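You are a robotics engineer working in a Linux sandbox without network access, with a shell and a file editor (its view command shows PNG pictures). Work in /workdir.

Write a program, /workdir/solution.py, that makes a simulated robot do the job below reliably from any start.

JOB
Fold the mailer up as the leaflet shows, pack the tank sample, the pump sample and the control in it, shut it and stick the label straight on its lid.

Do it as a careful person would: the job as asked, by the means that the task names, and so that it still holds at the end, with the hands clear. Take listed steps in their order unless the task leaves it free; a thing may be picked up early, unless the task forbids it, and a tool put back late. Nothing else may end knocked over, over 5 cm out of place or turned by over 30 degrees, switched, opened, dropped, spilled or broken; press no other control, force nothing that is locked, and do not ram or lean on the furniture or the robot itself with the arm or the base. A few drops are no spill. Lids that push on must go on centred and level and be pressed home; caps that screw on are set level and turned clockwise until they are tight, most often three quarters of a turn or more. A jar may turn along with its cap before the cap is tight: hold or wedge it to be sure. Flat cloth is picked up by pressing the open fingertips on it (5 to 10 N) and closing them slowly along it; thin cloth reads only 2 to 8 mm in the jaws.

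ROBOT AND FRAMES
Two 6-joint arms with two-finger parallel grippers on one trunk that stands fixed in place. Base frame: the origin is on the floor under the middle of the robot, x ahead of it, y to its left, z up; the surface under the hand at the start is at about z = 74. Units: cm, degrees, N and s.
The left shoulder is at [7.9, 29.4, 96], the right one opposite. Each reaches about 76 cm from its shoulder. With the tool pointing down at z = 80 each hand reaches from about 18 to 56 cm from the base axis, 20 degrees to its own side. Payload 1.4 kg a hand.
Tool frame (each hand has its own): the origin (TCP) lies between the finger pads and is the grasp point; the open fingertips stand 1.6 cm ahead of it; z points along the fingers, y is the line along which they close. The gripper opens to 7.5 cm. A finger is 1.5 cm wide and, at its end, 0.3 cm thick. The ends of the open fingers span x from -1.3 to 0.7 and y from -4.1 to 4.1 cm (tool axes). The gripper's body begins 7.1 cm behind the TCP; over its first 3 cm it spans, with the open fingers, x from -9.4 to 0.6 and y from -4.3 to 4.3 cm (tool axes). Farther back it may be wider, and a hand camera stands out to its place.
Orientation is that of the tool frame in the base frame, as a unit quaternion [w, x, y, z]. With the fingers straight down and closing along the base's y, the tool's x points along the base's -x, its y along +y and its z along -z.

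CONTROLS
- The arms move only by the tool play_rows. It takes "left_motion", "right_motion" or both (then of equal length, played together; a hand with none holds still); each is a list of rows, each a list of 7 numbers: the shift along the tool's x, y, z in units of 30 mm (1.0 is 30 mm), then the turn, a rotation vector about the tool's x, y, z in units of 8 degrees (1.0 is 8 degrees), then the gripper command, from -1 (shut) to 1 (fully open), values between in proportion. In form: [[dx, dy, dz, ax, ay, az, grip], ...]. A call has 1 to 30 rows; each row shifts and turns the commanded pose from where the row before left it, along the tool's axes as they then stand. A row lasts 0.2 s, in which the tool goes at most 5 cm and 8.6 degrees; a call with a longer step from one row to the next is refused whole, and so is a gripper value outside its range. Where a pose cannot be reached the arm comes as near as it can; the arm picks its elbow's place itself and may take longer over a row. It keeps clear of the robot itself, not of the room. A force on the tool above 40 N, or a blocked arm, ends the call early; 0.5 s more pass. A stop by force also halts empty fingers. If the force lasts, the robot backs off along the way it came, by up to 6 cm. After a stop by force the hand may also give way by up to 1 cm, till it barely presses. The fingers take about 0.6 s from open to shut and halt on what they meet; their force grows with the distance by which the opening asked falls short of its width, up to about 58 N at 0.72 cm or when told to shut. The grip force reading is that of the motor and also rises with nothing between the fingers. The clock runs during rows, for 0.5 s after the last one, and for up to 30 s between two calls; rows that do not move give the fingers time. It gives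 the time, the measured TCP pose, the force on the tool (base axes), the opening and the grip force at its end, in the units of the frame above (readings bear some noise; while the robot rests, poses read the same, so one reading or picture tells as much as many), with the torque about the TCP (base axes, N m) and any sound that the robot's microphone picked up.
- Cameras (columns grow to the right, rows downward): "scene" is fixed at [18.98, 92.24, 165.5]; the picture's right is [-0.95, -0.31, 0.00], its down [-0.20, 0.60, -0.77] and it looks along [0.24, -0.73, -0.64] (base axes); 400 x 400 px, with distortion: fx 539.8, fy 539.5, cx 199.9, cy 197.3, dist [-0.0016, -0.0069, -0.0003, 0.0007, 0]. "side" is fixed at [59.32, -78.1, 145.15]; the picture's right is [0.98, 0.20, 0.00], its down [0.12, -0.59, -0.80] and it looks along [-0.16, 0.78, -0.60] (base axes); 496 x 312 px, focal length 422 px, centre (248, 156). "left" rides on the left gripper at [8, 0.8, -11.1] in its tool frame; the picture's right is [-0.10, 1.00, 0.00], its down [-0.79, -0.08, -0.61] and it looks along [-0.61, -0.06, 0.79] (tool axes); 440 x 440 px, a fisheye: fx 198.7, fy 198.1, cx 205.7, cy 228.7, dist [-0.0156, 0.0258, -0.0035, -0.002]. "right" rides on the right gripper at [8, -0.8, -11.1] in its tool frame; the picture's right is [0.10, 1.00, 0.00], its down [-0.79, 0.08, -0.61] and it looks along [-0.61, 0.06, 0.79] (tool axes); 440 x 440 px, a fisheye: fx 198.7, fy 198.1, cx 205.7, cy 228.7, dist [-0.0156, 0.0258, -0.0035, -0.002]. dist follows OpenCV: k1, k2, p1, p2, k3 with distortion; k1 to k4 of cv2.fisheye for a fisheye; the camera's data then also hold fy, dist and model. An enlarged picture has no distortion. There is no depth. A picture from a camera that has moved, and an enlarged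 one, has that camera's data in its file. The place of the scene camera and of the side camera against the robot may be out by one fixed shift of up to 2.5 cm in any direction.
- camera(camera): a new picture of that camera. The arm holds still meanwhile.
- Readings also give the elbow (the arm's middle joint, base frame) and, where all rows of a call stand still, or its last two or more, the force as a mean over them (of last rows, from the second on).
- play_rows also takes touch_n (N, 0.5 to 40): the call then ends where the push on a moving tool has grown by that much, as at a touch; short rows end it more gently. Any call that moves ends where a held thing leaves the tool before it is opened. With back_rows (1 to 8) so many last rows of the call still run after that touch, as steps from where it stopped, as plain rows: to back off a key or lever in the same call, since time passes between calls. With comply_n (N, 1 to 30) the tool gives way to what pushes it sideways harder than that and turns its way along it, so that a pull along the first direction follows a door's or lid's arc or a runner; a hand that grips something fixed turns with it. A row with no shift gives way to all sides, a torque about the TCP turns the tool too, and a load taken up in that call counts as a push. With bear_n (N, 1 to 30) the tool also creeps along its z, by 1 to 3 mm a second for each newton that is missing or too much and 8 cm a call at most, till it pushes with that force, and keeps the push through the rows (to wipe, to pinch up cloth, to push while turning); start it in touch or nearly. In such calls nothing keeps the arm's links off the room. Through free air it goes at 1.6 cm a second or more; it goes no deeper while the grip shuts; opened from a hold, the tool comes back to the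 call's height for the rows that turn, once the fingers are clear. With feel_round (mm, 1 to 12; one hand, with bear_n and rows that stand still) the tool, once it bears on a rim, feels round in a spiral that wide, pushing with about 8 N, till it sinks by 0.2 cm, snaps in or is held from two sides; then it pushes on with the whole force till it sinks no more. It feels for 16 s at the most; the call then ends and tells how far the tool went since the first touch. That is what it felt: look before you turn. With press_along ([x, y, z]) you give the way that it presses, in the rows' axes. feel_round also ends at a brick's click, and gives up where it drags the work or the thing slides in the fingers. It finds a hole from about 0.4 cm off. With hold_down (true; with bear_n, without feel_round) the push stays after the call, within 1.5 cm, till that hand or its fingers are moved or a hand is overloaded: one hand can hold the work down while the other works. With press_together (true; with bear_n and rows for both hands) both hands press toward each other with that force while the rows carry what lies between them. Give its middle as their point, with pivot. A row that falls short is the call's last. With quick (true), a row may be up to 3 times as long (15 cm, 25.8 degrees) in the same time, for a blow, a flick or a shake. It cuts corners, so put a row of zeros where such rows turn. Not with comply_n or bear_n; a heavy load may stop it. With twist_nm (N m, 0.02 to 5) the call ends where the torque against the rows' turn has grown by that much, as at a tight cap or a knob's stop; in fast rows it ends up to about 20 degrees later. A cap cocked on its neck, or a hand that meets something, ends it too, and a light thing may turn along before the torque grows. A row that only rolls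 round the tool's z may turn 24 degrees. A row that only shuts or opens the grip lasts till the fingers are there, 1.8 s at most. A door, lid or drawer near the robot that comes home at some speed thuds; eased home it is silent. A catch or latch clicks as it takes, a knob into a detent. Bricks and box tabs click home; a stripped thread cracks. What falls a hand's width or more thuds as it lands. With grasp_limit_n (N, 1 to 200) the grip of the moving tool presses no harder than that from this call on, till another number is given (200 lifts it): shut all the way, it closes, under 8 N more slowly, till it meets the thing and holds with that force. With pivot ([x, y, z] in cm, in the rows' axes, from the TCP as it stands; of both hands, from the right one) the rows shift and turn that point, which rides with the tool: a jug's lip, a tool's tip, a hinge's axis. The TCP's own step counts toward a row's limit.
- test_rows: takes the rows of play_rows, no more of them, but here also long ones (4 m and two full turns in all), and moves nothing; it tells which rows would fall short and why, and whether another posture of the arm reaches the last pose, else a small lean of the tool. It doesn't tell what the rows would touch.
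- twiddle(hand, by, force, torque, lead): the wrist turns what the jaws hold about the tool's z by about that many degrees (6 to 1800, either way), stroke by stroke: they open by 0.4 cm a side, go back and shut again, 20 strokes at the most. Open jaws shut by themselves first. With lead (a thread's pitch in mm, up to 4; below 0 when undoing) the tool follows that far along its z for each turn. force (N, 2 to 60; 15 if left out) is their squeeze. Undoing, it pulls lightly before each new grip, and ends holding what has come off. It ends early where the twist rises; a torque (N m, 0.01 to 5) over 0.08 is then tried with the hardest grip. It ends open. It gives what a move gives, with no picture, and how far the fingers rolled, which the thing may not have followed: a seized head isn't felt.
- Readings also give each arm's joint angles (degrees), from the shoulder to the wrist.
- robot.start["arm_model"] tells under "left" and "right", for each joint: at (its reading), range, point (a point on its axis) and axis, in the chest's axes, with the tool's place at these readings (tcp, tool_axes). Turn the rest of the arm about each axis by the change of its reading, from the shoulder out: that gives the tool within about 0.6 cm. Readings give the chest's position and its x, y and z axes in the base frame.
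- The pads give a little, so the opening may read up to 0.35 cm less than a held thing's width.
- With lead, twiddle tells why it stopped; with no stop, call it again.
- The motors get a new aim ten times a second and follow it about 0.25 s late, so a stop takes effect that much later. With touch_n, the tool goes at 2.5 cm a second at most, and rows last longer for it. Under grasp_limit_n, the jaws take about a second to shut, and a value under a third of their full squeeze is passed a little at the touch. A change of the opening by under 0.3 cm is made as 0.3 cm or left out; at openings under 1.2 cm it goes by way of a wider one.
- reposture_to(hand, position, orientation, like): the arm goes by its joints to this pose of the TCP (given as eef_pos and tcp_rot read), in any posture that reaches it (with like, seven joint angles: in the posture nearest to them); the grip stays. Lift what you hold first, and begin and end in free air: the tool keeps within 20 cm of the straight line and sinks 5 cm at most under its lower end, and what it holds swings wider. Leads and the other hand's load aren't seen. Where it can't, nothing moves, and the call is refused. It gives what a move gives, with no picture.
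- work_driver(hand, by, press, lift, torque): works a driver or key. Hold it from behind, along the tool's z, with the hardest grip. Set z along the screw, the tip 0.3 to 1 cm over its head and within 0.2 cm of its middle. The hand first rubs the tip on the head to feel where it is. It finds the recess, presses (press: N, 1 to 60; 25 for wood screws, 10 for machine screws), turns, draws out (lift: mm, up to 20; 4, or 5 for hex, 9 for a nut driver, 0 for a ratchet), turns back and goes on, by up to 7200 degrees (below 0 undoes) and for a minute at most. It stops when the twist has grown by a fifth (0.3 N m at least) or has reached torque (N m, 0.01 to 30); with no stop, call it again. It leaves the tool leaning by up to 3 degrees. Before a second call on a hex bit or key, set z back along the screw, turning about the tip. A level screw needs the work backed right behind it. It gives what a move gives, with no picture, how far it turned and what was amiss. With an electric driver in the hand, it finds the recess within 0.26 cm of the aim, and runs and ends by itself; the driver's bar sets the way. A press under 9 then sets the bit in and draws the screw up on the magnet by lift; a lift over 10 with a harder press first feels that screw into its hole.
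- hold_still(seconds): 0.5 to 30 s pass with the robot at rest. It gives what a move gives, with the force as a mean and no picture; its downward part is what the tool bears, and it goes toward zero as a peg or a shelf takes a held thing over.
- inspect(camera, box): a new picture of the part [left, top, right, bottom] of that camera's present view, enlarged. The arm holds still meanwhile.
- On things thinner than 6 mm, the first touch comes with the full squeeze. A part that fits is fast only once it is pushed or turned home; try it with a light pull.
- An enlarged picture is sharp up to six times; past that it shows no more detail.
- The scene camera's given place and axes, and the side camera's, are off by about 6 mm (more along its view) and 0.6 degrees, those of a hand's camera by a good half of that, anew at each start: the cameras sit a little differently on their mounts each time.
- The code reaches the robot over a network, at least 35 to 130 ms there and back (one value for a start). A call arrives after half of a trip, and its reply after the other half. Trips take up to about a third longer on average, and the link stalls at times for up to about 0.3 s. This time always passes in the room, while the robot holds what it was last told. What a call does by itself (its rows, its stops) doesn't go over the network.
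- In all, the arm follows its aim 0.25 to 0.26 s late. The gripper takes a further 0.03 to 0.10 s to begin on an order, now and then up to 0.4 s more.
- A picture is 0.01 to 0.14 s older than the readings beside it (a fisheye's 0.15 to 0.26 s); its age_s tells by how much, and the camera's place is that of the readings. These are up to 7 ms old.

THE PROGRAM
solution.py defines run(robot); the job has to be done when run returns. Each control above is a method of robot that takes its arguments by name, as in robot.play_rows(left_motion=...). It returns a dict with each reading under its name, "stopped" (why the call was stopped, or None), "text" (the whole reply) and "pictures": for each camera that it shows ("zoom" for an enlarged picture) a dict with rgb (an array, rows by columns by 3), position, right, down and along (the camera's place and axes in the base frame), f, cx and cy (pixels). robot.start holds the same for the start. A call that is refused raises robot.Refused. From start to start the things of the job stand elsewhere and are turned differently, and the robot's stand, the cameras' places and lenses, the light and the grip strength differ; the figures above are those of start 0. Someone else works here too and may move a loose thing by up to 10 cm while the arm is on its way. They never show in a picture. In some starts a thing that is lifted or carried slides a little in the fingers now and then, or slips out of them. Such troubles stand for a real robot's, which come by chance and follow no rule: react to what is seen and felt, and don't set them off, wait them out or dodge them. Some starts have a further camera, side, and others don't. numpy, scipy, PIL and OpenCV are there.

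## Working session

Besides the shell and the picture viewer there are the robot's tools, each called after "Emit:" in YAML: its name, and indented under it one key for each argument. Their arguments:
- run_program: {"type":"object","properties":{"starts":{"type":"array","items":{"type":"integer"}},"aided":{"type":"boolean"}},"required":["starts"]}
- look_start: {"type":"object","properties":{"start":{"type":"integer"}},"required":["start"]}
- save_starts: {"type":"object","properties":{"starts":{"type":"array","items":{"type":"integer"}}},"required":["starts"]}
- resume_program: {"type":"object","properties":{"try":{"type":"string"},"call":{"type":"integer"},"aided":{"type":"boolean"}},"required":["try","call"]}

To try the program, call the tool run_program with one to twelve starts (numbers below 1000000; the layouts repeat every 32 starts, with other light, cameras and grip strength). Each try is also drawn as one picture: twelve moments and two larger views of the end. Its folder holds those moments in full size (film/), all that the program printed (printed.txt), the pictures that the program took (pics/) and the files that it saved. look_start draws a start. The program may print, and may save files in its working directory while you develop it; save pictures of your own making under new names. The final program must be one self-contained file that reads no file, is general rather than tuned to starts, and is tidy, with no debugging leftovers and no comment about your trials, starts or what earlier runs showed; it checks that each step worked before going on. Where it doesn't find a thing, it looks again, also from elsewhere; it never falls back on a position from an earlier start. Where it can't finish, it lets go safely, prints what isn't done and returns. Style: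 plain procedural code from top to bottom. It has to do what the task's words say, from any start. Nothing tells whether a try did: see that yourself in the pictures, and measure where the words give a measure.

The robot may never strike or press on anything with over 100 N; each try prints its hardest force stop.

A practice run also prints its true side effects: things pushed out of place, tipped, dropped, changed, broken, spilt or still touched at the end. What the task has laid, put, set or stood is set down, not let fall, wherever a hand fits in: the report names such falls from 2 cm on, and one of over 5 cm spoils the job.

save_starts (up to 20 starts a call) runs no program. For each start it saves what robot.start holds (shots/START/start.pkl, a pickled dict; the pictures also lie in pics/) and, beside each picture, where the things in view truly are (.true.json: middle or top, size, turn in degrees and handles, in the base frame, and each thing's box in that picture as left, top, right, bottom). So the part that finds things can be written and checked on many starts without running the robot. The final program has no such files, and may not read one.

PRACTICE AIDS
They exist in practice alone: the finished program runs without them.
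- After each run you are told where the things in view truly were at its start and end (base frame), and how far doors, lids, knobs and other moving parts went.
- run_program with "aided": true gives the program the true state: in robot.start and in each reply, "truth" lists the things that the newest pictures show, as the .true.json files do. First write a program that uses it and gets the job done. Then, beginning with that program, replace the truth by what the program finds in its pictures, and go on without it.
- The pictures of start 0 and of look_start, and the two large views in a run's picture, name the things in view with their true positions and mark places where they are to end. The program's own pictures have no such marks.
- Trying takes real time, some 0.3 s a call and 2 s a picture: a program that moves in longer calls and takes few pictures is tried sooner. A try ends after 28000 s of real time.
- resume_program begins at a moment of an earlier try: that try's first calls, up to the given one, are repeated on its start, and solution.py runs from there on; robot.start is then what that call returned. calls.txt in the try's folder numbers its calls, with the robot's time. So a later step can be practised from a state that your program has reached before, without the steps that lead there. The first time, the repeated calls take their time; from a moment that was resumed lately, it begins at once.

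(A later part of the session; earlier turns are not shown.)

```bash
cd /workdir; cat src/e_fold.py
```

```text
# ---------------------------------------------------------------- holding the mailer

def leaning(hand, outward, forward=0.0, camera=(0, -1, 0)):
    """Tool axes with the hand leaning out to its own side and the fingers pointing toward the lid by so many degrees."""
    return tool(way(-ACROSS[hand] * tan(outward), tan(forward), -1), way(*camera))


def upright_tool(hand, outward, forward=0.0):
    """Tool axes with the jaws closing from front to back and the camera on the hand's own side."""
    return leaning(hand, outward, forward, (ACROSS[hand], 0, 0))


def side_tool(hand, lean, tilt=21.0, base=None):
    """Tool axes with the jaws closing across the mailer, the hand leaning out to its own side and toward the front."""
    axes = frame_of(K['pose'])[1] if base is None else base[1]
    return axes @ tool((-ACROSS[hand] * sin(lean) * cos(tilt), sin(tilt), -cos(lean) * cos(tilt)), (0, -1, 0))


def backed(stop, by, opening=None):
    """A stop drawn back along the fingers."""
    return stop[0] - by * stop[1][:, 2], stop[1], stop[2] if opening is None else opening


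def aloft(pose, height, roll):
    """The base's frame when it is lifted and rolled left side up."""
    origin, axes = frame_of(pose)
    return origin + height * UP, axes @ spin((0, 1, 0), roll)


def wall_grip(fold, base=None):
    """The stop at which the right hand holds the front wall from above."""
    origin, axes = panel_frame('front', {'front': fold}, base)
    return origin + axes @ vec(5, -8.75, 0), axes @ tool((-sin(20), cos(20), 0), (1, 0, 0)), 0


def back_grip(fold, base=None):
    """The stop at which the left hand has the back wall's corner between its fingers, from the side."""
    origin, axes = panel_frame('back', {'back': fold}, base)
    return origin + axes @ vec(-7.7, 10, 0), axes @ tool((cos(28), -sin(28), 0), (0, -1, 0)), 0


def side_grip():
    """The stop at which the right hand holds its finished side wall from above."""
    return tip_at(place(8.47, 0, 1.5), side_tool('right', 0, 25), 0)


def note_grip(hand):
    """Keep where the holding hand is in the mailer's frame. Under a push the arm gives a little more than it reads."""
    (origin, axes), (p, R) = frame_of(K['pose']), where(hand)
    K['holder'], K['grip'] = hand, (axes.T @ (p - 0.06 * K['push'][hand][:3] - origin), axes.T @ R)


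def carrying(base):
    """The stop at which the holding hand has the mailer's base at a frame."""
    origin, axes = base
    return origin + axes @ K['grip'][0], axes @ K['grip'][1], 0


def take(hand, stop, opening, run_up):
    """Come in along the fingers and shut them on card."""
    travel(hand, backed(stop, run_up, opening))
    follow(hand, [backed(stop, 1, opening)], speed=2)
    settle(hand)
    follow(hand, [backed(stop, 0, opening), stop], rest=3)
    need(width(hand) > 0.08, f'the {hand} hand shut on nothing')


def let_go(hand):
    shift(hand, 0, push=0)
    set_jaws(hand, max(3, K['opening'][hand]), grasp_limit_n=200)
    shift(hand, -8 * K['goal'][hand][1][:, 2])
    if K['holder'] == hand:
        K['holder'] = None


def hold_mailer(hand):
    """Let a hand hold the mailer down: the left one by the back wall, the right one by its side wall."""
    if K['holder'] != hand:
        refit(back=5)
        take(hand, back_grip(K['folds']['back']) if hand == 'left' else side_grip(), 3.5, 7)
        if hand == 'left':
            follow(hand, [back_grip(88)])
            K['folds']['back'] = 88
        shift(hand, 0, push=-10 * UP)
        if K['holder']:
            let_go(OTHER[hand])
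        note_grip(hand)


def check_hold(**doubts):
    refit(**doubts)
    note_grip(K['holder'])


def slide(pose):
    """Slide the mailer to a pose by the wall that is held."""
    hand = K['holder']
    if np.linalg.norm((pose - K['pose']) / (1.5, 1.5, 5)) > 1:
        follow(hand, [carrying(aloft(K['pose'], 0.3, 0))], push=0)
        follow(hand, [carrying(aloft(pose, 0.3, 0))], speed=2, turning=5, carrying=True)
        follow(hand, [carrying(frame_of(pose))], push=-10 * UP, rest=1)
        K['pose'] = pose
        check_hold()


# ---------------------------------------------------------------- front and back wall

# Rows for which a crease is kept folded so that it takes its set, and the share of the angle that then stays.
DWELL, SET = 24, 0.585


def pry_stops(start):
    """Stops at which the rear fingertip pins the base, and the front one comes down, takes the wall's edge and lifts it."""
    inset = min(2.0, 7.1 - 5.72 * cos(start))
    pin = place(3.5, inset - 5.15, CARD)

    def stop(rock, opening):
        return tip_at(pin, tool(way(0, -sin(rock - 2.3), -cos(rock - 2.3)), way(1, 0, 0)), opening, -1)

    edges = [vec(inset + 5.72 * cos(fold), 5.72 * sin(fold)) for fold in np.linspace(start, start + (24 if start < 4 else 46), 7)]
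    rocks = [np.degrees(np.arctan2(edge[1], edge[0]) - np.arctan2(edges[0][1], edges[0][0])) for edge in edges]
    return [stop(0, OPEN)] + [stop(rock, edge @ vec(cos(rock), sin(rock))) for rock, edge in zip(rocks, edges)]


def pry_front_wall():
    """One fingertip pins the base, the other one takes the wall's edge and lifts it by rocking the hand."""
    hand, start = 'right', max(0, K['folds'].get('front', 0.0))
    (p, R, _), *rocking = pry_stops(start)
    travel(hand, (p + 5 * UP, R, OPEN), (p + 1.5 * UP, R, OPEN))
    move(hand, p + 0.7 * UP, speed=0.4)
    settle(hand)
    K['contact'][hand] = vec(0, -1.5 if start < 4 else -3.5, 1.6)
    follow(hand, [(p, R, OPEN)] * 2, speed=0.4, push=-16 * UP)
    follow(hand, [backed(rocking[0], 0, 0)], grasp_limit_n=12, rest=1)
    K['contact'][hand] = vec(0, -3.3, 1.6)
    follow(hand, [backed(stop, 0, 0) for stop in rocking[1:]], push=-26 * UP, turning=4)
    p, R, wide = rocking[-1]
    pin = p + R @ vec(0, -wide / 2, 1.6)
    follow(hand, [tip_at(pin, R, width(hand), -1)], push=-3 * UP, grasp_limit_n=200)
    follow(hand, [tip_at(pin + 0.3 * UP, R, OPEN, -1), tip_at(pin + 9 * UP, rocking[0][1], OPEN, -1)], push=0, rest=1)
    K['contact'][hand] = vec(0, 0, 1.6)
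    K['folds']['front'] = np.interp(start, (0, 5, 18, 26, 45), (6, 16, 30, 50, 62))


# The blank on its way from tipped up to set down: shift toward the lid, turn, height, roll, front wall, back wall.
TIPPED, NEARLY, DOWN = (-3, 31, 6.6, 26, 68, 0), (-1, 10, 2.6, 10, 75, 50), (0, 0, 0, 0, 75, 80)


def tipping(site, shift_, yaw, height, roll, front, back):
    """The base's frame, the folds and the stops of both hands at a moment of raising the walls."""
    base = aloft(beside(site, 0, shift_, yaw), height, roll)
    return base, {'front': front, 'back': back}, {'right': wall_grip(front, base), 'left': back_grip(back, base)}


def tip_and_fork(site):
    """Tip the blank up by its front wall, take the back wall from the side and fold it well over. That hand keeps its hold."""
    fold = K['folds']['front'] + 8
    (p, R, _), up = wall_grip(fold), panel_frame('front', {'front': fold})[1] @ vec(0, -1, 0)
    travel('right', (p + 4.5 * up, R, 3.5))
    move('right', p + 0.5 * up, speed=1.5)
    settle('right')
    follow('right', [(p, R, 3.5), (p, R, 0)], rest=2)
    need(width('right') > 0.08, 'the right hand missed the front wall')
    stops = [tipping(site, *TIPPED[:2], height, roll, *TIPPED[4:])[2] for height, roll in ((0.5, 0), (2, 2), (4.3, 12), TIPPED[2:4])]
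    K['set down'] = [stop['right'] for stop in stops[::-1]]
    follow('right', [wall_grip(TIPPED[4])] + K['set down'][::-1], speed=1.5, turning=4, rest=1, carrying=True)
    K['pose'] = beside(site, 0, *TIPPED[:2])
    settle('right')
    shift('right', 0)
    fork = stops[-1]['left']
    p, R, _ = backed(fork, 8.5)
    travel('left', (p + 6 * UP, R, 5), (p, R, 5))
    follow('left', [backed(fork, 0, 5)], speed=2)
    set_jaws('left', 0)
    need(width('left') > 0.08, 'the left hand missed the back wall')
    stops = [tipping(site, *moment)[2] for moment in lerp(TIPPED, NEARLY, 4) + lerp(NEARLY, DOWN, 3)]
    play({hand: [stop[hand] for stop in stops] for hand in HANDS}, speed=2, turning=6, rest=1)
    K.update({'pose': site, 'set down': []})
    p, R, _ = backed(stops[-1]['right'], 6)
    follow('right', [backed(stops[-1]['right'], 0, 3)] * 2 + [(p, R, 3), (p + way(14, 0, 5), R, 3)])
    follow('left', [back_grip(fold) for fold in (95, 115, 130)], push=5 * way(0, -0.5, -1), turning=6, rest=DWELL)
    follow('left', [back_grip(fold) for fold in (115, 100, 88)], push=-8 * UP, turning=6)
    K['folds'].update(front=K['folds']['front'] + 3, back=88)
    note_grip('left')


# Points on the lower part of a finger, from its pad outward, in the tool frame.
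FINGER_END = np.array([(x, y, 1.6 - up) for up in np.arange(0, 4.1, 0.25) for x, y in (
    (0.65, 0), (-0.55 - 0.86 * up, 0), (0.65, 0.2 + 0.186 * up + 0.24 * max(up - 2.85, 0)), (-0.55 - 0.86 * up, 0.2 + 0.07 * up))])


def touching(name, x, y, R, folds, fingers=(1, -1)):
    """Where the fingertips are when the given fingers, with their tips over a point of a panel, just touch its outside."""
    origin, axes = panel_frame(name, folds)
    tip = origin + axes @ vec(x, y, 0)
    points = (tip + np.vstack([FINGER_END * (1, f, 1) - (0, 0, 1.6) for f in fingers]) @ R.T - origin) @ axes
    outline = np.float32(PANELS[name][3])
    depth = max(z for u, v, z in points if cv2.pointPolygonTest(outline, (u, v), False) >= 0)
    return tip - (depth + CARD / 2) * axes[:, 2]


def sweep(hand, name, stop_at, fold, end, most, rest=0):
    """Push a flap round its crease, no faster than the soft arm follows, while the holding hand takes up the push."""
    other, outward = OTHER[hand], PANELS[name][2]
    crease = panel_frame(name)[1] @ vec(outward[1], -outward[0], 0)
    for _ in range(int((end - fold) / 10) + 4):
        behind = 15 * lag(hand)[:3] @ panel_frame(name, {name: fold})[1][:, 2]
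        if fold == end and behind < 5:
            break
        ahead = min(np.clip(24 - behind, 5, 18), end - fold)
        fold = min(fold + ahead + 1e-6, end)
        stop, push = stop_at(fold), needed_push(hand, most * np.interp(fold, (70, 110), (0.4, 1)))
        push[:3] = spin(crease, ahead) @ push[:3]
        level, arm = push[:3] * (1, 1, 0), (stop[0] - K['goal'][other][0]) / 100
        brace = np.r_[K['push'][other][2] * UP - 0.5 * level, -0.5 * cross(arm, level)[2] * UP]
        play({hand: [stop], other: [(*K['goal'][other], None)]}, push={hand: push, other: brace}, speed=0.8)
    if rest:
        shift(hand, 0, rest=rest)
    K['folds'][name] = SET * end


def ease_off(hand, stops, speed=1.0):
    """Let a flap come back slowly along stops."""
    other = OTHER[hand]
    play({hand: stops, other: [(*K['goal'][other], None)] * len(stops)}, push={hand: 0, other: K['push'][other][2] * UP}, speed=speed)


def front_wall_stop(fold):
    R = upright_tool('right', 15, np.interp(fold, (90, 150), (24, 12)))
    return tip_at(touching('front', 2, -9.7, R, {'front': fold}), R)


def crease_front_wall():
    """Press the front wall down onto the base with the shut fingers, so that it will stand upright by itself."""
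    start = K['folds']['front'] - 15
    travel('right', backed(front_wall_stop(start), 5), front_wall_stop(start), speed=3)
    sweep('right', 'front', front_wall_stop, start, 158, 24, DWELL)
    ease_off('right', [front_wall_stop(fold) for fold in (140, 120, 100, 90, 80, 70)])
    follow('right', [backed(front_wall_stop(70), 7)], rest=1)


# ---------------------------------------------------------------- ears and side walls

def back_ear_stop(hand, fold):
    name, R = hand + ' back ear', side_tool(hand, 45, np.interp(fold, (30, 140), (6, 39)))
    return tip_at(touching(name, ACROSS[hand] * 12.1, 7.4, R, {name: fold, 'back': 88}), R)


def front_ear_stop(hand, fold, backing):
    """The rear finger is low on the ear, so that the wall stays up. Past 50 degrees the other one goes in front of the wall."""
    name, R = hand + ' front ear', upright_tool(hand, np.interp(fold, (0, 30, 90, 140), (36, 45, 45, 31)), np.interp(fold, (50, 100), (20, 0)))
    rear = 1 if R[:, 1] @ way(0, 1, 0) > 0 else -1
    tip = touching(name, ACROSS[hand] * np.interp(fold, (20, 80, 140), (12.4, 11.2, 11.7)), -6.8, R, {name: fold, 'front': 87}, (rear,))
    return tip_at(tip, R, max(SHUT, (tip - place(0, -backing, 0)) @ way(0, 1, 0) * np.interp(fold, (75, 100), (0, 1))), rear)


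def fold_back_ear(hand):
    """Sweep the ear round with the shut fingers till it lies near its wall, and hold it there a moment."""
    start = K['folds'].get(hand + ' back ear', 0) - 25
    stop = back_ear_stop(hand, start)
    travel(hand, backed(stop, 5), stop, speed=3)
    sweep(hand, hand + ' back ear', lambda fold: back_ear_stop(hand, fold), start, 148, 8, DWELL)
    ease_off(hand, [back_ear_stop(hand, fold) for fold in (135, 115, 95, 78, 62)])
    follow(hand, [backed(back_ear_stop(hand, 62), 7)], rest=1)


def fold_front_ear(hand):
    """Sweep the ear round with one finger and pinch it toward its wall, which that stands upright."""
    start, inward = K['folds'].get(hand + ' front ear', 0) - 35, way(-ACROSS[hand], 0, 0)
    stop = front_ear_stop(hand, start, 7)
    travel(hand, backed(stop, 5), stop, speed=3)
    follow(hand, [front_ear_stop(hand, fold, 7) for fold in np.linspace(start, 50, 5)[1:]], speed=1, push=inward + way(0, 0.5, 0))
    follow(hand, [front_ear_stop(hand, fold, 7) for fold in (62, 75, 88, 100)], speed=1, push=2 * inward, rest=1)
    follow(hand, [front_ear_stop(hand, *step) for step in lerp((100, 7), (146, 5.2), 4)], speed=0.7, rest=DWELL, push=1.5 * inward)
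    follow(hand, [front_ear_stop(hand, *step) for step in lerp((146, 5.2), (110, 5.2), 2) + lerp((110, 5.2), (100, 7), 3)], speed=0.4, push=0)
    p, R, wide = front_ear_stop(hand, 100, 7)
    follow(hand, [(p - 2 * inward, R, wide), backed((p - 2 * inward, R, wide), 8)], rest=1)
    K['folds'][hand + ' front ear'] = SET * 146


def lifted(hand, part):
    """The base's frame when it is so far on the way up, with the hand's side higher."""
    return aloft(K['pose'], 8 * part, -10 * part * ACROSS[hand])


def side_stop(hand, lift, outer, over, a, b, lean=None, opening=None, spare=0.0):
    """The stop at which the fingertips lie on the inner and the outer side wall, a and b from the strip between them."""
    side, base = ACROSS[hand], lifted(hand, lift)
    folds = {hand + ' outer': outer, hand + ' top': over / 2, hand + ' inner': over / 2}
    upper = on_panel(hand + ' inner', side * (15.24 + a), 0, -CARD / 2 - spare, folds, base)
    chord = (upper - on_panel(hand + ' outer', side * (14.6 - b), 0, -CARD / 2, folds, base)) @ base[1]
    lean = np.degrees(np.arctan2(chord[2], -side * chord[0])) if lean is None else lean
    R = side_tool(hand, lean, np.interp(over, (20, 110), (21, 33)), base)
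    finger = 1 if R[:, 1] @ base[1] @ vec(-side * cos(lean), 0, sin(lean)) > 0 else -1
    return tip_at(upper, R, np.linalg.norm(chord) if opening is None else opening, finger)


# Moments of raising a side wall, as values for side_stop.
OUTSIDE, UNDER, TOUCH = (1, 0, 0, 8, 0, 60, 5, 3.0), (1, 0, 0, 3.6, 0, 60, 5, 3.0), (0.7, 10, 6, 3.8, 0, 58, 5, 0.2)
HALF, LEVEL = (0.3, 42, 12, 4, 0, 55, 5, 0.2), (0, 65, 12, 4, 0, 53, 5, 0.2)


def raise_side(hand):
    """Lift the mailer, get the upper finger under the side's flat strip and set the mailer down, so that the strip folds up."""
    other = OTHER[hand]
    p, R, _ = side_stop(hand, *OUTSIDE)
    travel(hand, (p + 5 * UP, R, 5))
    K['set down'] = [carrying(frame_of(K['pose']))]
    follow(other, [carrying(aloft(K['pose'], 1.5, 0)), carrying(lifted(hand, 1))], push=0, turning=3, speed=1.5, rest=1, carrying=True)
    follow(hand, [(p, R, 5), side_stop(hand, *UNDER)], speed=2)
    steps = lerp(UNDER, TOUCH, 2) + lerp(TOUCH, HALF, 3) + lerp(HALF, LEVEL, 2)
    play({hand: [side_stop(hand, *step) for step in steps], other: [carrying(lifted(hand, step[0])) for step in steps]}, speed=1.2)
    shift(other, 0, push=-10 * UP)
    K['set down'] = []
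    K['folds'].update({hand + ' outer': 65, hand + ' top': 6, hand + ' inner': 6})


def roll_over(hand):
    """Stand the side wall up, turn its inner half over with the upper finger and squeeze the two halves together."""
    side = ACROSS[hand]
    follow(hand, [side_stop(hand, 0, fold, 10, 4, 0, 54, 5, 0.2) for fold in (77, 88)], speed=1.2, push=2 * way(-side, 0, 0))
    for a, b in (((10, 55), (50, 52)), ((50, 52), (90, 45))):
        follow(hand, [side_stop(hand, 0, 90, over, 4, 0, lean, 5.4, 0.1) for over, lean in lerp(a, b, 3)], speed=1,
               push=4 * way(-side * cos(b[0]), 0, -sin(b[0])), rest=1)
    for a, b in ((90, 125), (125, 155), (155, 180)):
        follow(hand, [side_stop(hand, 0, 90, over, 4, 3.8) for over in np.linspace(a, b, 4)[1:]], speed=1, turning=4,
               push=-(3 + 4 * sin(b)) * UP, rest=1)
    K['folds'].update({hand + ' outer': 90, hand + ' top': 90, hand + ' inner': 90, hand + ' front ear': 90, hand + ' back ear': 90})


def click_home(hand, clicks):
    """Squeeze the double wall lightly and slide the fingers down on it, which drags its tab into the slot."""
    set_jaws(hand, 0, grasp_limit_n=10, rest=4)
    for force in (12, 18, 24):
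        if K['clicks'] == clicks:
            shift(hand, 0, push=-force * UP, rest=2)
    let_go(hand)
    return K['clicks'] > clicks
```

```bash
cd /workdir; cat src/f_lid.py src/g_jars.py src/h_label.py
```

```text
# ---------------------------------------------------------------- shutting

LID_TILT = 30


def lid_grips(hand, opening):
    """Stops that bring the fingers in from the side, over the flat tuck flap and down onto the lid."""
    origin, axes = panel_frame('lid')
    R = axes @ tool((-ACROSS[hand] * sin(30), -cos(30), 0), (ACROSS[hand], 0, 0))
    return [tip_at(origin + axes @ vec(x * ACROSS[hand], y, 0), R, opening) for x, y in ((15, 22), (11, 22), (4, 21.6), (-0.5, 19.2))]


def hold_lid(hand):
    stops = lid_grips(hand, 4.5)
    travel(hand, *stops[:2], speed=3)
    follow(hand, stops[2:], speed=1.5, rest=1)
    settle(hand)
    follow(hand, [stops[-1], backed(stops[-1], 0, 0)], rest=3)
    need(width(hand) > 0.08, f'the {hand} hand missed the lid')
    shift(hand, 0, push=-7 * UP)


def leave_lid(hand):
    shift(hand, 0, push=0)
    follow(hand, lid_grips(hand, 4.5)[::-1], speed=2)


def wing_stop(hand, fold):
    name, R = hand + ' wing', side_tool(hand, 60, np.interp(fold, (30, 140), (0, 32)))
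    return tip_at(touching(name, ACROSS[hand] * 11.3, 16.9, R, {name: fold}), R)


def crease_wing(hand):
    """Sweep the lid's wing round with the shut fingers, so far that it will stand square by itself."""
    start = K['folds'].get(hand + ' wing', 0) - 25
    travel(hand, backed(wing_stop(hand, start), 6), wing_stop(hand, start), speed=3)
    sweep(hand, hand + ' wing', lambda fold: wing_stop(hand, fold), start, 155, 7, DWELL)
    ease_off(hand, [wing_stop(hand, fold) for fold in (140, 120, 100, 85, 68)])
    follow(hand, [backed(wing_stop(hand, 68), 7)], rest=1)


def astride(name, x, y, R, folds, spare=0.0):
    """The stop at which the front fingertip lies on a flap of the lid, and the rear one behind the lid with room to spare."""
    origin, axes = panel_frame('lid', folds)
    front = 1 if R[:, 1] @ axes[:, 2] > 0 else -1
    tip = touching(name, x, y, R, folds, (front,))
    opening = (axes[:, 2] @ (tip - origin) + CARD / 2) / (axes[:, 2] @ R[:, 1] * front)
    return tip_at(tip, R, max(SHUT, opening + spare), front)


def wing_pinch(hand, fold, lid=None):
    name, side, lid = hand + ' wing', ACROSS[hand], K['folds'].get('lid', 0) if lid is None else lid
    R = panel_frame('lid', {'lid': lid})[1] @ tool((-side * cos(22), -sin(22), np.interp(fold, (0, 60, 145, 174), (0.12, 0, 0, 0.08))), (0, -1, 0))
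    return astride(name, side * np.interp(fold, (60, 120), (11.2, 10.4)), np.interp(fold, (60, 120), (15.0, 14.3)), R, {name: fold, 'lid': lid},
                   np.interp(fold, (0, 60, 110, 145), (0, 1.8, 1.8, 0)))


def take_wing(hand):
    """Sweep a wing round with the front finger and pinch it onto the lid, which gives this hand a hold of the lid."""
    other, start = OTHER[hand], K['folds'].get(hand + ' wing', 0) - 25
    travel(hand, backed(wing_pinch(hand, start), 7), wing_pinch(hand, start), speed=3)
    sweep(hand, hand + ' wing', lambda fold: wing_pinch(hand, fold), start, 112, 7)
    play({hand: [wing_pinch(hand, fold) for fold in (128, 145, 160)], other: [(*K['goal'][other], None)] * 3}, speed=0.5,
         push={hand: way(-2 * ACROSS[hand], 0, 0), other: -5 * UP}, rest=1)
    follow(hand, [backed(wing_pinch(hand, 174), 0, 0)], push=0, speed=0.5, rest=3)
    need(width(hand) > 0.35, f'the {hand} hand missed the wing')
    shift(hand, 0, push=-5 * UP)
    K['folds'][hand + ' wing'] = 174


def tuck_grip(hand, fold, opening, out=0.0):
    origin, axes = panel_frame('tuck', {'tuck': fold})
    R = axes @ tool((-ACROSS[hand] * sin(30), -cos(30), 0), (ACROSS[hand], 0, 0))
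    return tip_at(origin + axes @ vec(0, 22.3 + out, 0), R, opening)


def break_tuck(hand):
    """A crease is stiff till it has been folded once. Take the tuck flap alone and bend it forward."""
    shift(hand, 0, push=0)
    set_jaws(hand, 2)
    follow(hand, [tuck_grip(hand, 0, 2), tuck_grip(hand, 0, 0)], rest=2)
    follow(hand, [tuck_grip(hand, fold, 0) for fold in (15, 30, 45, 60)], turning=5, rest=12)
    follow(hand, [tuck_grip(hand, 45, 0), tuck_grip(hand, 33, 0), tuck_grip(hand, 33, 3), tuck_grip(hand, 33, 3), tuck_grip(hand, 33, 3, 6)], speed=2)
    K['folds']['tuck'] = 30


def tilt_lid(hand):
    follow(hand, [backed(wing_pinch(hand, 174, lid), 0, 0) for lid in (10, 20, LID_TILT)], push=-5 * UP, turning=4, rest=1)
    K['folds']['lid'] = LID_TILT


def ridge_stop(hand, lid, tuck, spare=0.0):
    return astride('tuck', 0, 24.7, upright_tool(hand, 28, lid - LID_TILT), {'lid': lid, 'tuck': tuck}, spare)


def take_ridge(hand):
    """With the lid tilted by the other hand, sweep the tuck flap over with the front finger and stay astride of it."""
    def stop(tuck):
        return ridge_stop(hand, K['folds']['lid'], tuck, np.interp(tuck, (-20, 20, 90, 118), (0, 2.5, 2, 0)))

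    start = K['folds']['tuck'] - 25
    p, R, wide = stop(start)
    travel(hand, (p + 6 * UP, R, wide), (p, R, wide), speed=3)
    sweep(hand, 'tuck', stop, start, 118, 9)
    K['folds']['tuck'] = 110


def free_wing(hand):
    play({each: [(*K['goal'][each], None)] for each in HANDS}, push={hand: -3 * UP, OTHER[hand]: -4 * UP}, rest=1)
    follow(hand, [wing_pinch(hand, fold) for fold in (160, 145, 128, 112, 96, 80)], push=0, speed=0.6)
    follow(hand, [backed(wing_pinch(hand, 80), 8)], rest=1)
    K['folds'][hand + ' wing'] = 92


def behind_stops(hand):
    R = side_tool(hand, 52, -5)
    return [tip_at(place(x * ACROSS[hand], y, z), R) for x, y, z in ((12, 9, 7), (2, 7.6, 1.5), (1, 6.4, 0.7), (1, 6.0, 0.2))]


def stand_behind(hand):
    """Set the shut fingers on the table behind the mailer, as a stop for it."""
    stops = behind_stops(hand)
    travel(hand, *stops[:2], speed=3)
    follow(hand, stops[2:3], speed=0.8)
    settle(hand)
    follow(hand, stops[3:], speed=0.4)
    shift(hand, 0, push=-16 * UP)


def tuck_in(hand, tuck=130):
    """Bring the lid down with the tuck flap held in, let the flap go behind the front wall and press the lid home."""
    other, pose = OTHER[hand], K['pose']
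    shift(hand, 0, push=-2.5 * UP)
    for lid in (31, 38, 45, 52, 59, 65, 70):
        back = way(0, np.interp(lid, (30, 55), (0, 2.5)), 0)
        K['pose'] = beside(pose, 0, max(0, -lag(other)[:3] @ way(0, 1, 0)))
        play({hand: [ridge_stop(hand, lid, tuck)], other: [(*K['goal'][other], None)]}, speed=0.6, turning=4,
             push={hand: back - 2.5 * UP, other: -1.5 * back - 14 * UP})
    p, R, wide = ridge_stop(hand, 70, tuck)
    rear = 1 if R[:, 1] @ way(0, 1, 0) > 0 else -1
    origin, axes = panel_frame('lid', {'lid': 70})
    along = (p + R @ vec(0, rear * wide / 2, 1.6) - origin) @ axes[:, 1]

    def press(lid, forward, opening):
        R = upright_tool(hand, 28, forward)
        return tip_at(touching('lid', 0, along, R, {'lid': lid}, (rear,)), R, opening, rear)

    play({hand: [press(71, 36, wide + 0.6), press(73, 25, wide + 1.4), press(76, 12, 6.5)], other: [(*K['goal'][other], None)] * 3},
         speed=0.4, turning=3, rest=1, push={hand: -4 * UP, other: -12 * UP})
    follow(hand, [press(lid, 12, 6.5) for lid in (83, 90)], speed=0.6, push=-10 * UP, rest=DWELL)
    shift(hand, 0, push=0)
    shift(hand, 3 * UP, speed=0.6)
    shift(hand, way(0, -3, 10))
    shift(other, way(0, 0.5, 0.5), push=0)
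    shift(other, way(2 * ACROSS[other], 2.5, 1))
    shift(other, way(10 * ACROSS[other], 0, 10), rest=1)
    K['folds'].update({'lid': 90, 'tuck': 90, 'left wing': 90, 'right wing': 90})


# ---------------------------------------------------------------- jars

# The TCP's height over a held jar's foot, and the jars' places across the mailer.
JAR_GRIP, SEATS = 2.9, dict(zip(JARS, (4.3, 0.1, -4.1)))


def jar_tool(azimuth, lean):
    return spin(UP, azimuth) @ tool((tan(lean), tan(4), -1), (-1, 0, 0))


def jar_stop(spot, azimuth, lean, foot=0.0, opening=0):
    return vec(*spot[:2], TABLE + foot + JAR_GRIP), jar_tool(azimuth, lean), opening


def jar_approach(spot, others, leans=(28, 35, 42, 48)):
    """The best way for the left hand to stand at a jar: its merit, azimuth and lean."""
    blocks, best = [jar_block(other) for other in others] + mailer_blocks() + [TRUNK], (-np.inf, 0, 0)
    for lean in leans:
        for azimuth in sorted(range(-110, 111, 20), key=abs):
            stop = jar_stop(spot, azimuth, lean, 0, 5.6)
            merit = min(16, 12 * min(gap(hand_balls(*backed(stop, by)), blocks) for by in (0, 4)) + 2) - 0.3 * (lean - 28)
            if merit > best[0]:
                best = max(best, (min(merit, slack('left', *stop[:2]), slack('left', *backed(stop, 7)[:2])), azimuth, lean))
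    return best


def search_jar(name):
    """Look for a jar all over the table, from further places if need be."""
    K['jars'].pop(name, None)
    views = [overview('left')] + fixed_views()
    spot = find_jar(views, name)
    if spot is None:
        park('left')
        spot = find_jar(views + fixed_views() + [look('left')], name)
    need(spot is not None, f'the {name} is not in view')
    K['jars'][name] = spot


def pick_jar(name):
    """Take a jar from the table, after a last look from close by. Returns the hand's azimuth and lean."""
    for _ in range(4):
        spot = K['jars'][name]
        merit, azimuth, lean = jar_approach(spot, [other for key, other in K['jars'].items() if key != name])
        need(merit > -3, f'the {name} stands where the left hand cannot take it')
        travel('left', backed(jar_stop(spot, azimuth, lean, 0, OPEN), 7), rest=1)
        seen = find_jar([look('left')], name, spot, 13)
        if seen is None:
            search_jar(name)
            continue
        K['jars'][name] = seen
        if np.linalg.norm(seen - spot) < 1.5:
            settle('left')
            stop = jar_stop(seen, azimuth, lean)
            follow('left', [backed(stop, 5, 5.6), backed(stop, 0, 5.6)], speed=1.5)
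            set_jaws('left', 0, rest=4, grasp_limit_n=25)
            if 2.9 < width('left') < 4:
                K['in hand'] = name
                del K['jars'][name]
                return azimuth, lean
            set_jaws('left', 5.6, grasp_limit_n=200)
            follow('left', [backed(stop, 7, OPEN)])
    raise Trouble(f'the {name} could not be taken')


def carry_jar(start, end, azimuths, lean):
    """Carry the held jar as low as the other jars allow."""
    line = np.linspace(start, end, 20)
    height = 4.6 if any(np.linalg.norm(line - other, axis=1).min() < 7.5 for other in K['jars'].values()) else 1.6
    K['set down'] = [jar_stop(start, azimuths[0], lean)]
    follow('left', [jar_stop(start, azimuths[0], lean, height)], speed=1.2, carrying=True)
    follow('left', [jar_stop(step[:2], step[2], lean, height) for step in lerp((*start, azimuths[0]), (*end, azimuths[1]), 4)],
           speed=2.5, turning=7, carrying=True)
    K['set down'] = [jar_stop(end, azimuths[1], lean)]
    need(width('left') > 2.9, f"the {K['in hand']} slipped out")


def set_jar_down(stop, opening):
    p, R, _ = stop
    move('left', p + 0.8 * UP, R, speed=1.2, carrying=True)
    settle('left')
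    move('left', p, speed=0.4, push=-2 * UP, rest=1)
    set_jaws('left', opening, grasp_limit_n=200, push=0)
    K.update({'in hand': None, 'set down': []})
    follow('left', [backed(stop, 4, opening), (p - 4 * R[:, 2] + 6 * UP, R, opening)], speed=2, rest=1)


def bare_table(views):
    """A map (as of table_map) of how far each place is from anything that does not look like the table."""
    votes = 0
    for view in map(uncovered, views):
        seen = table_map(view, view['open']) > 0.9
        colour = np.log(np.stack([table_map(view, channel) for channel in cv2.split(cv2.GaussianBlur(view['rgb'], (0, 0), 1).astype(np.float32))], 2) + 8)
        x, y = np.mgrid[0:100:0.5, -60:70:0.5]
        sure = seen & (np.abs(x - 50) < 12) & (y > 0) & (y < 35) & (colour[..., 2] - colour[..., 0] < 0.25)
        if sure.sum() > 200:
            tint = colour - colour.mean(2, keepdims=True)
            rough = cv2.morphologyEx(colour.mean(2), cv2.MORPH_GRADIENT, np.ones((3, 3)))
            plain = (np.abs(tint - np.median(tint[sure], 0)).max(2) < 0.1) & (rough < 0.2)
            votes = votes + seen * np.where(plain, 1.0, -1.0)
    return cv2.distanceTransform(np.uint8(cv2.medianBlur(np.uint8(votes > 0), 3)), cv2.DIST_L2, 3) / 2


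def clear_jars(now, later):
    """Set the jars that stand in the way of some balls elsewhere, if it can be also out of the way of those to come later."""
    now, later = (balls[balls[:, 2] - balls[:, 3] < TABLE + JAR_HEIGHT + 1.5] for balls in (now, np.vstack([later, mailer_balls()])))
    for name in sorted(K['jars'], key=lambda name: -K['jars'][name][0]):
        if gap(now, [jar_block(K['jars'][name])]) > 0.8:
            continue
        others, lying = [other for key, other in K['jars'].items() if key != name], mailer_balls()
        spots = []
        for spot in np.mgrid[24:70:2.0, 6:50:2.0].reshape(2, -1).T:
            block, room = [jar_block(spot)], K['bare'][int(2 * spot[0]), int(2 * spot[1] + 120)]
            if room > 3 and min([np.linalg.norm(spot - other) for other in others] + [9]) > 5.5 and min(gap(now, block), gap(lying, block)) > 1.3:
                spots.append((8 * min(gap(later, block), 2.5) + 2 * min(room, 5) - 0.1 * np.linalg.norm(spot - (50, 22)), tuple(spot)))
        ways = ((vec(*spot), jar_approach(spot, others, (28, 35))) for _, spot in sorted(spots, reverse=True)[:40])
        spot = next((spot for spot, way_ in ways if way_[0] > 8), None)
        need(spot is not None, f'there is no free place for the {name}')
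        azimuth, lean = pick_jar(name)
        turned = jar_approach(spot, others, (lean,))[1]
        carry_jar(where('left')[0][:2], spot, (azimuth, turned), lean)
        set_jar_down(jar_stop(spot, turned, lean), 5.6)
        K['jars'][name] = spot


def pack_jar(name):
    azimuth, lean = pick_jar(name)
    start, door, yaw = where('left')[0][:2], place(-16.5, -0.3, 0), K['pose'][2]
    corner = place(-19, 5, 0)
    if (start - corner[:2]) @ way(0, 1, 0)[:2] > 0:
        carry_jar(start, corner[:2], (azimuth, (azimuth + yaw) / 2), lean)
        start, azimuth = corner[:2], (azimuth + yaw) / 2
    carry_jar(start, door[:2], (azimuth, yaw), lean)
    refit(back=4)
    door, seat, lean = place(-13.5, -0.3, 0), place(SEATS[name], 0, 0), min(lean, 35)
    follow('left', [jar_stop(door, K['pose'][2], lean, 7.2), jar_stop(seat, K['pose'][2], lean, 7.2)], speed=2.5, carrying=True)
    K['set down'] = [jar_stop(seat, K['pose'][2], lean, CARD)]
    set_jar_down(K['set down'][0], 4.4)


# ---------------------------------------------------------------- the label

# Where the fingertips take the label, in its frame, and where its middle belongs on the shut mailer.
PINCH, LABEL_SEAT = vec(0, -2.5, 0), vec(1.8, 0.15, 5.95)


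def label_stop(point, axes, pitch, grip, opening=0):
    """The stop at which the label's near end is at a point and its far end points down by so many degrees.

    The grip is the fingertips' place from that end, and the tool's axes, in the label's frame."""
    axes = axes @ spin((1, 0, 0), -pitch)
    return tip_at(point + axes @ grip[0], axes @ grip[1], opening)


def label_grip(skew, camera):
    return np.zeros(3), tool((-sin(skew), cos(skew), 0), (camera * cos(skew), camera * sin(skew), 0))


def peel_stop(pitch, grip, height=0.0, opening=0):
    origin, axes = frame_of(K['label'])
    return label_stop(origin + axes @ PINCH + (FEEDER_HEIGHT + height) * UP, axes, pitch, grip, opening)


def lay_stop(pitch, y, height, grip, opening=0):
    """The stop with the label's near end so far from its seat's middle, and so high over the lid."""
    return label_stop(place(*(LABEL_SEAT + (0, y, height))), frame_of(K['pose'])[1], pitch, grip, opening)


def choose_label_grip():
    """The pitch and the grip at which the right hand reaches both the feeder and the lid best."""
    best = (-np.inf, None)
    for pitch in (40, 30, 50):
        for camera, skew in [(1, skew) for skew in (-10, 0, -20, 10, -30, 20)] + [(-1, skew) for skew in (30, 45, 15, 60)]:
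            grip = label_grip(skew, camera)
            stops = [backed(peel_stop(pitch, grip), 5), peel_stop(pitch, grip), peel_stop(pitch, grip, 6), lay_stop(30, -2, 6, grip), lay_stop(22, -2.8, 1, grip)]
            merit = 14 - 0.1 * abs(skew + 5) - 0.15 * abs(pitch - 40)
            for stop in stops:
                merit = min(merit, slack('right', *stop[:2])) if merit > best[0] else merit
            best = max(best, (merit, (pitch, grip)), key=lambda option: option[0])
    need(best[0] > -2, 'the label is out of reach')
    return best[1]


def peel_label():
    """Take the label by the end that overhangs the feeder and lift it off."""
    for _ in range(3):
        pitch, grip = choose_label_grip()
        expected = K['label']
        travel('right', backed(peel_stop(pitch, grip, 2, 3), 6), rest=1)
        K['label'] = find_label([look('right')] + fixed_views(vec(*expected[:2], TABLE + FEEDER_HEIGHT), 36), expected, 13)
        if K['label'] is None:
            K['label'] = expected
            raise Trouble('the label is not on its feeder')
        if np.linalg.norm((K['label'] - expected) / (1.5, 1.5, 8)) < 1:
            break
    follow('right', [backed(peel_stop(pitch, grip, 0.2, 3), by) for by in (4, 1)], speed=1)
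    settle('right')
    follow('right', [peel_stop(pitch, grip, 0.2, 3)], speed=1, rest=1)
    follow('right', [peel_stop(pitch, grip, height) for height in (0.4, 0.7, 1.0, 1.2)], rest=2)
    follow('right', [peel_stop(pitch, grip, 4)], speed=0.5)
    follow('right', [peel_stop(pitch, grip, 8)], speed=1)
    K['in hand'] = 'label'
    return grip


def dab_stop(x, y, height=0.0, opening=SHUT):
    return tip_at(place(*(LABEL_SEAT + (x, y, 0.4 + height))), upright_tool('left', 40), opening)


def measure_label_grip(grip):
    """Look how the label lies in the fingers."""
    p, R = where('right')
    axes = R @ grip[1].T
    origin = p + R @ vec(0, 0, 1.6) - axes @ (grip[0] + PINCH)
    views = [look('left')] + fixed_views(origin, 24)
    origin, axes, share = fit_label(views, origin, axes @ spin((1, 0, 0), -4), (0.6, 0.6, 0.25, 4, 2, 6))
    need(share > 0.35, 'the label is not in the right hand')
    normal = R[:, 1] * np.sign(R[:, 1] @ axes[:, 2])
    across = unit(axes[:, 0] - normal * (axes[:, 0] @ normal))
    flat = np.column_stack([across, cross(normal, across), normal])
    return (p + R @ vec(0, 0, 1.6) - origin - axes @ PINCH) @ flat * (1, 1, 0), flat.T @ R


def lay_label(grip):
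    """Let the label's far edge touch the lid, roll the label down, pin it with the other hand and draw the fingers out."""
    refit(lid=3)
    y, height = 4 - 6.5 * cos(34), 6.5 * sin(34)
    travel('right', lay_stop(30, y, height + 6, grip), lay_stop(30, y, height + 2, grip), hanging=4, rest=1)
    travel('left', dab_stop(-6, 1, 8, OPEN), rest=1)
    grip = measure_label_grip(grip)
    follow('right', [lay_stop(30, y, height + 1, grip)], speed=0.6, rest=1)
    settle('right')
    follow('right', [lay_stop(30, y, height - 0.3, grip), lay_stop(25, -2.15, 1.9, grip), lay_stop(22, -2.45, 0.9, grip)], speed=0.4, rest=1)
    follow('left', [dab_stop(-4, 2.4, 5), dab_stop(0, 2.4, 3), dab_stop(0, 2.4)], speed=1.5)
    shift('left', 0, push=-8 * UP, rest=3)
    follow('right', [lay_stop(22, -2.45, 1.2, grip, 1.5)], rest=3)
    follow('right', [lay_stop(22, -4.2, 1.2, grip, 1.5), lay_stop(22, -7, 1.5, grip, 1.5)], speed=0.45)
    follow('right', [lay_stop(22, -9, 7, grip, 1.5)], speed=2)
    K['in hand'] = None


def press_label():
    """Dab the label down all over with both fingertips."""
    shift('left', 0, push=0)
    shift('left', 1.5 * UP)
    for x, opening in ((0, 2.2), (-2.1, 2.2), (2.1, 2.2), (2.1, 6.2), (0, 6.2), (-2.1, 6.2)):
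        follow('left', [dab_stop(x, 0, 1.5, opening)] * 2 + [dab_stop(x, 0, 0, opening)], speed=1.2, push=0)
        shift('left', 0, push=-10 * UP, rest=2)
        follow('left', [dab_stop(x, 0, 1.5, opening)], push=0)
    follow('left', [dab_stop(-3, 0, 8, OPEN)], rest=1)
```

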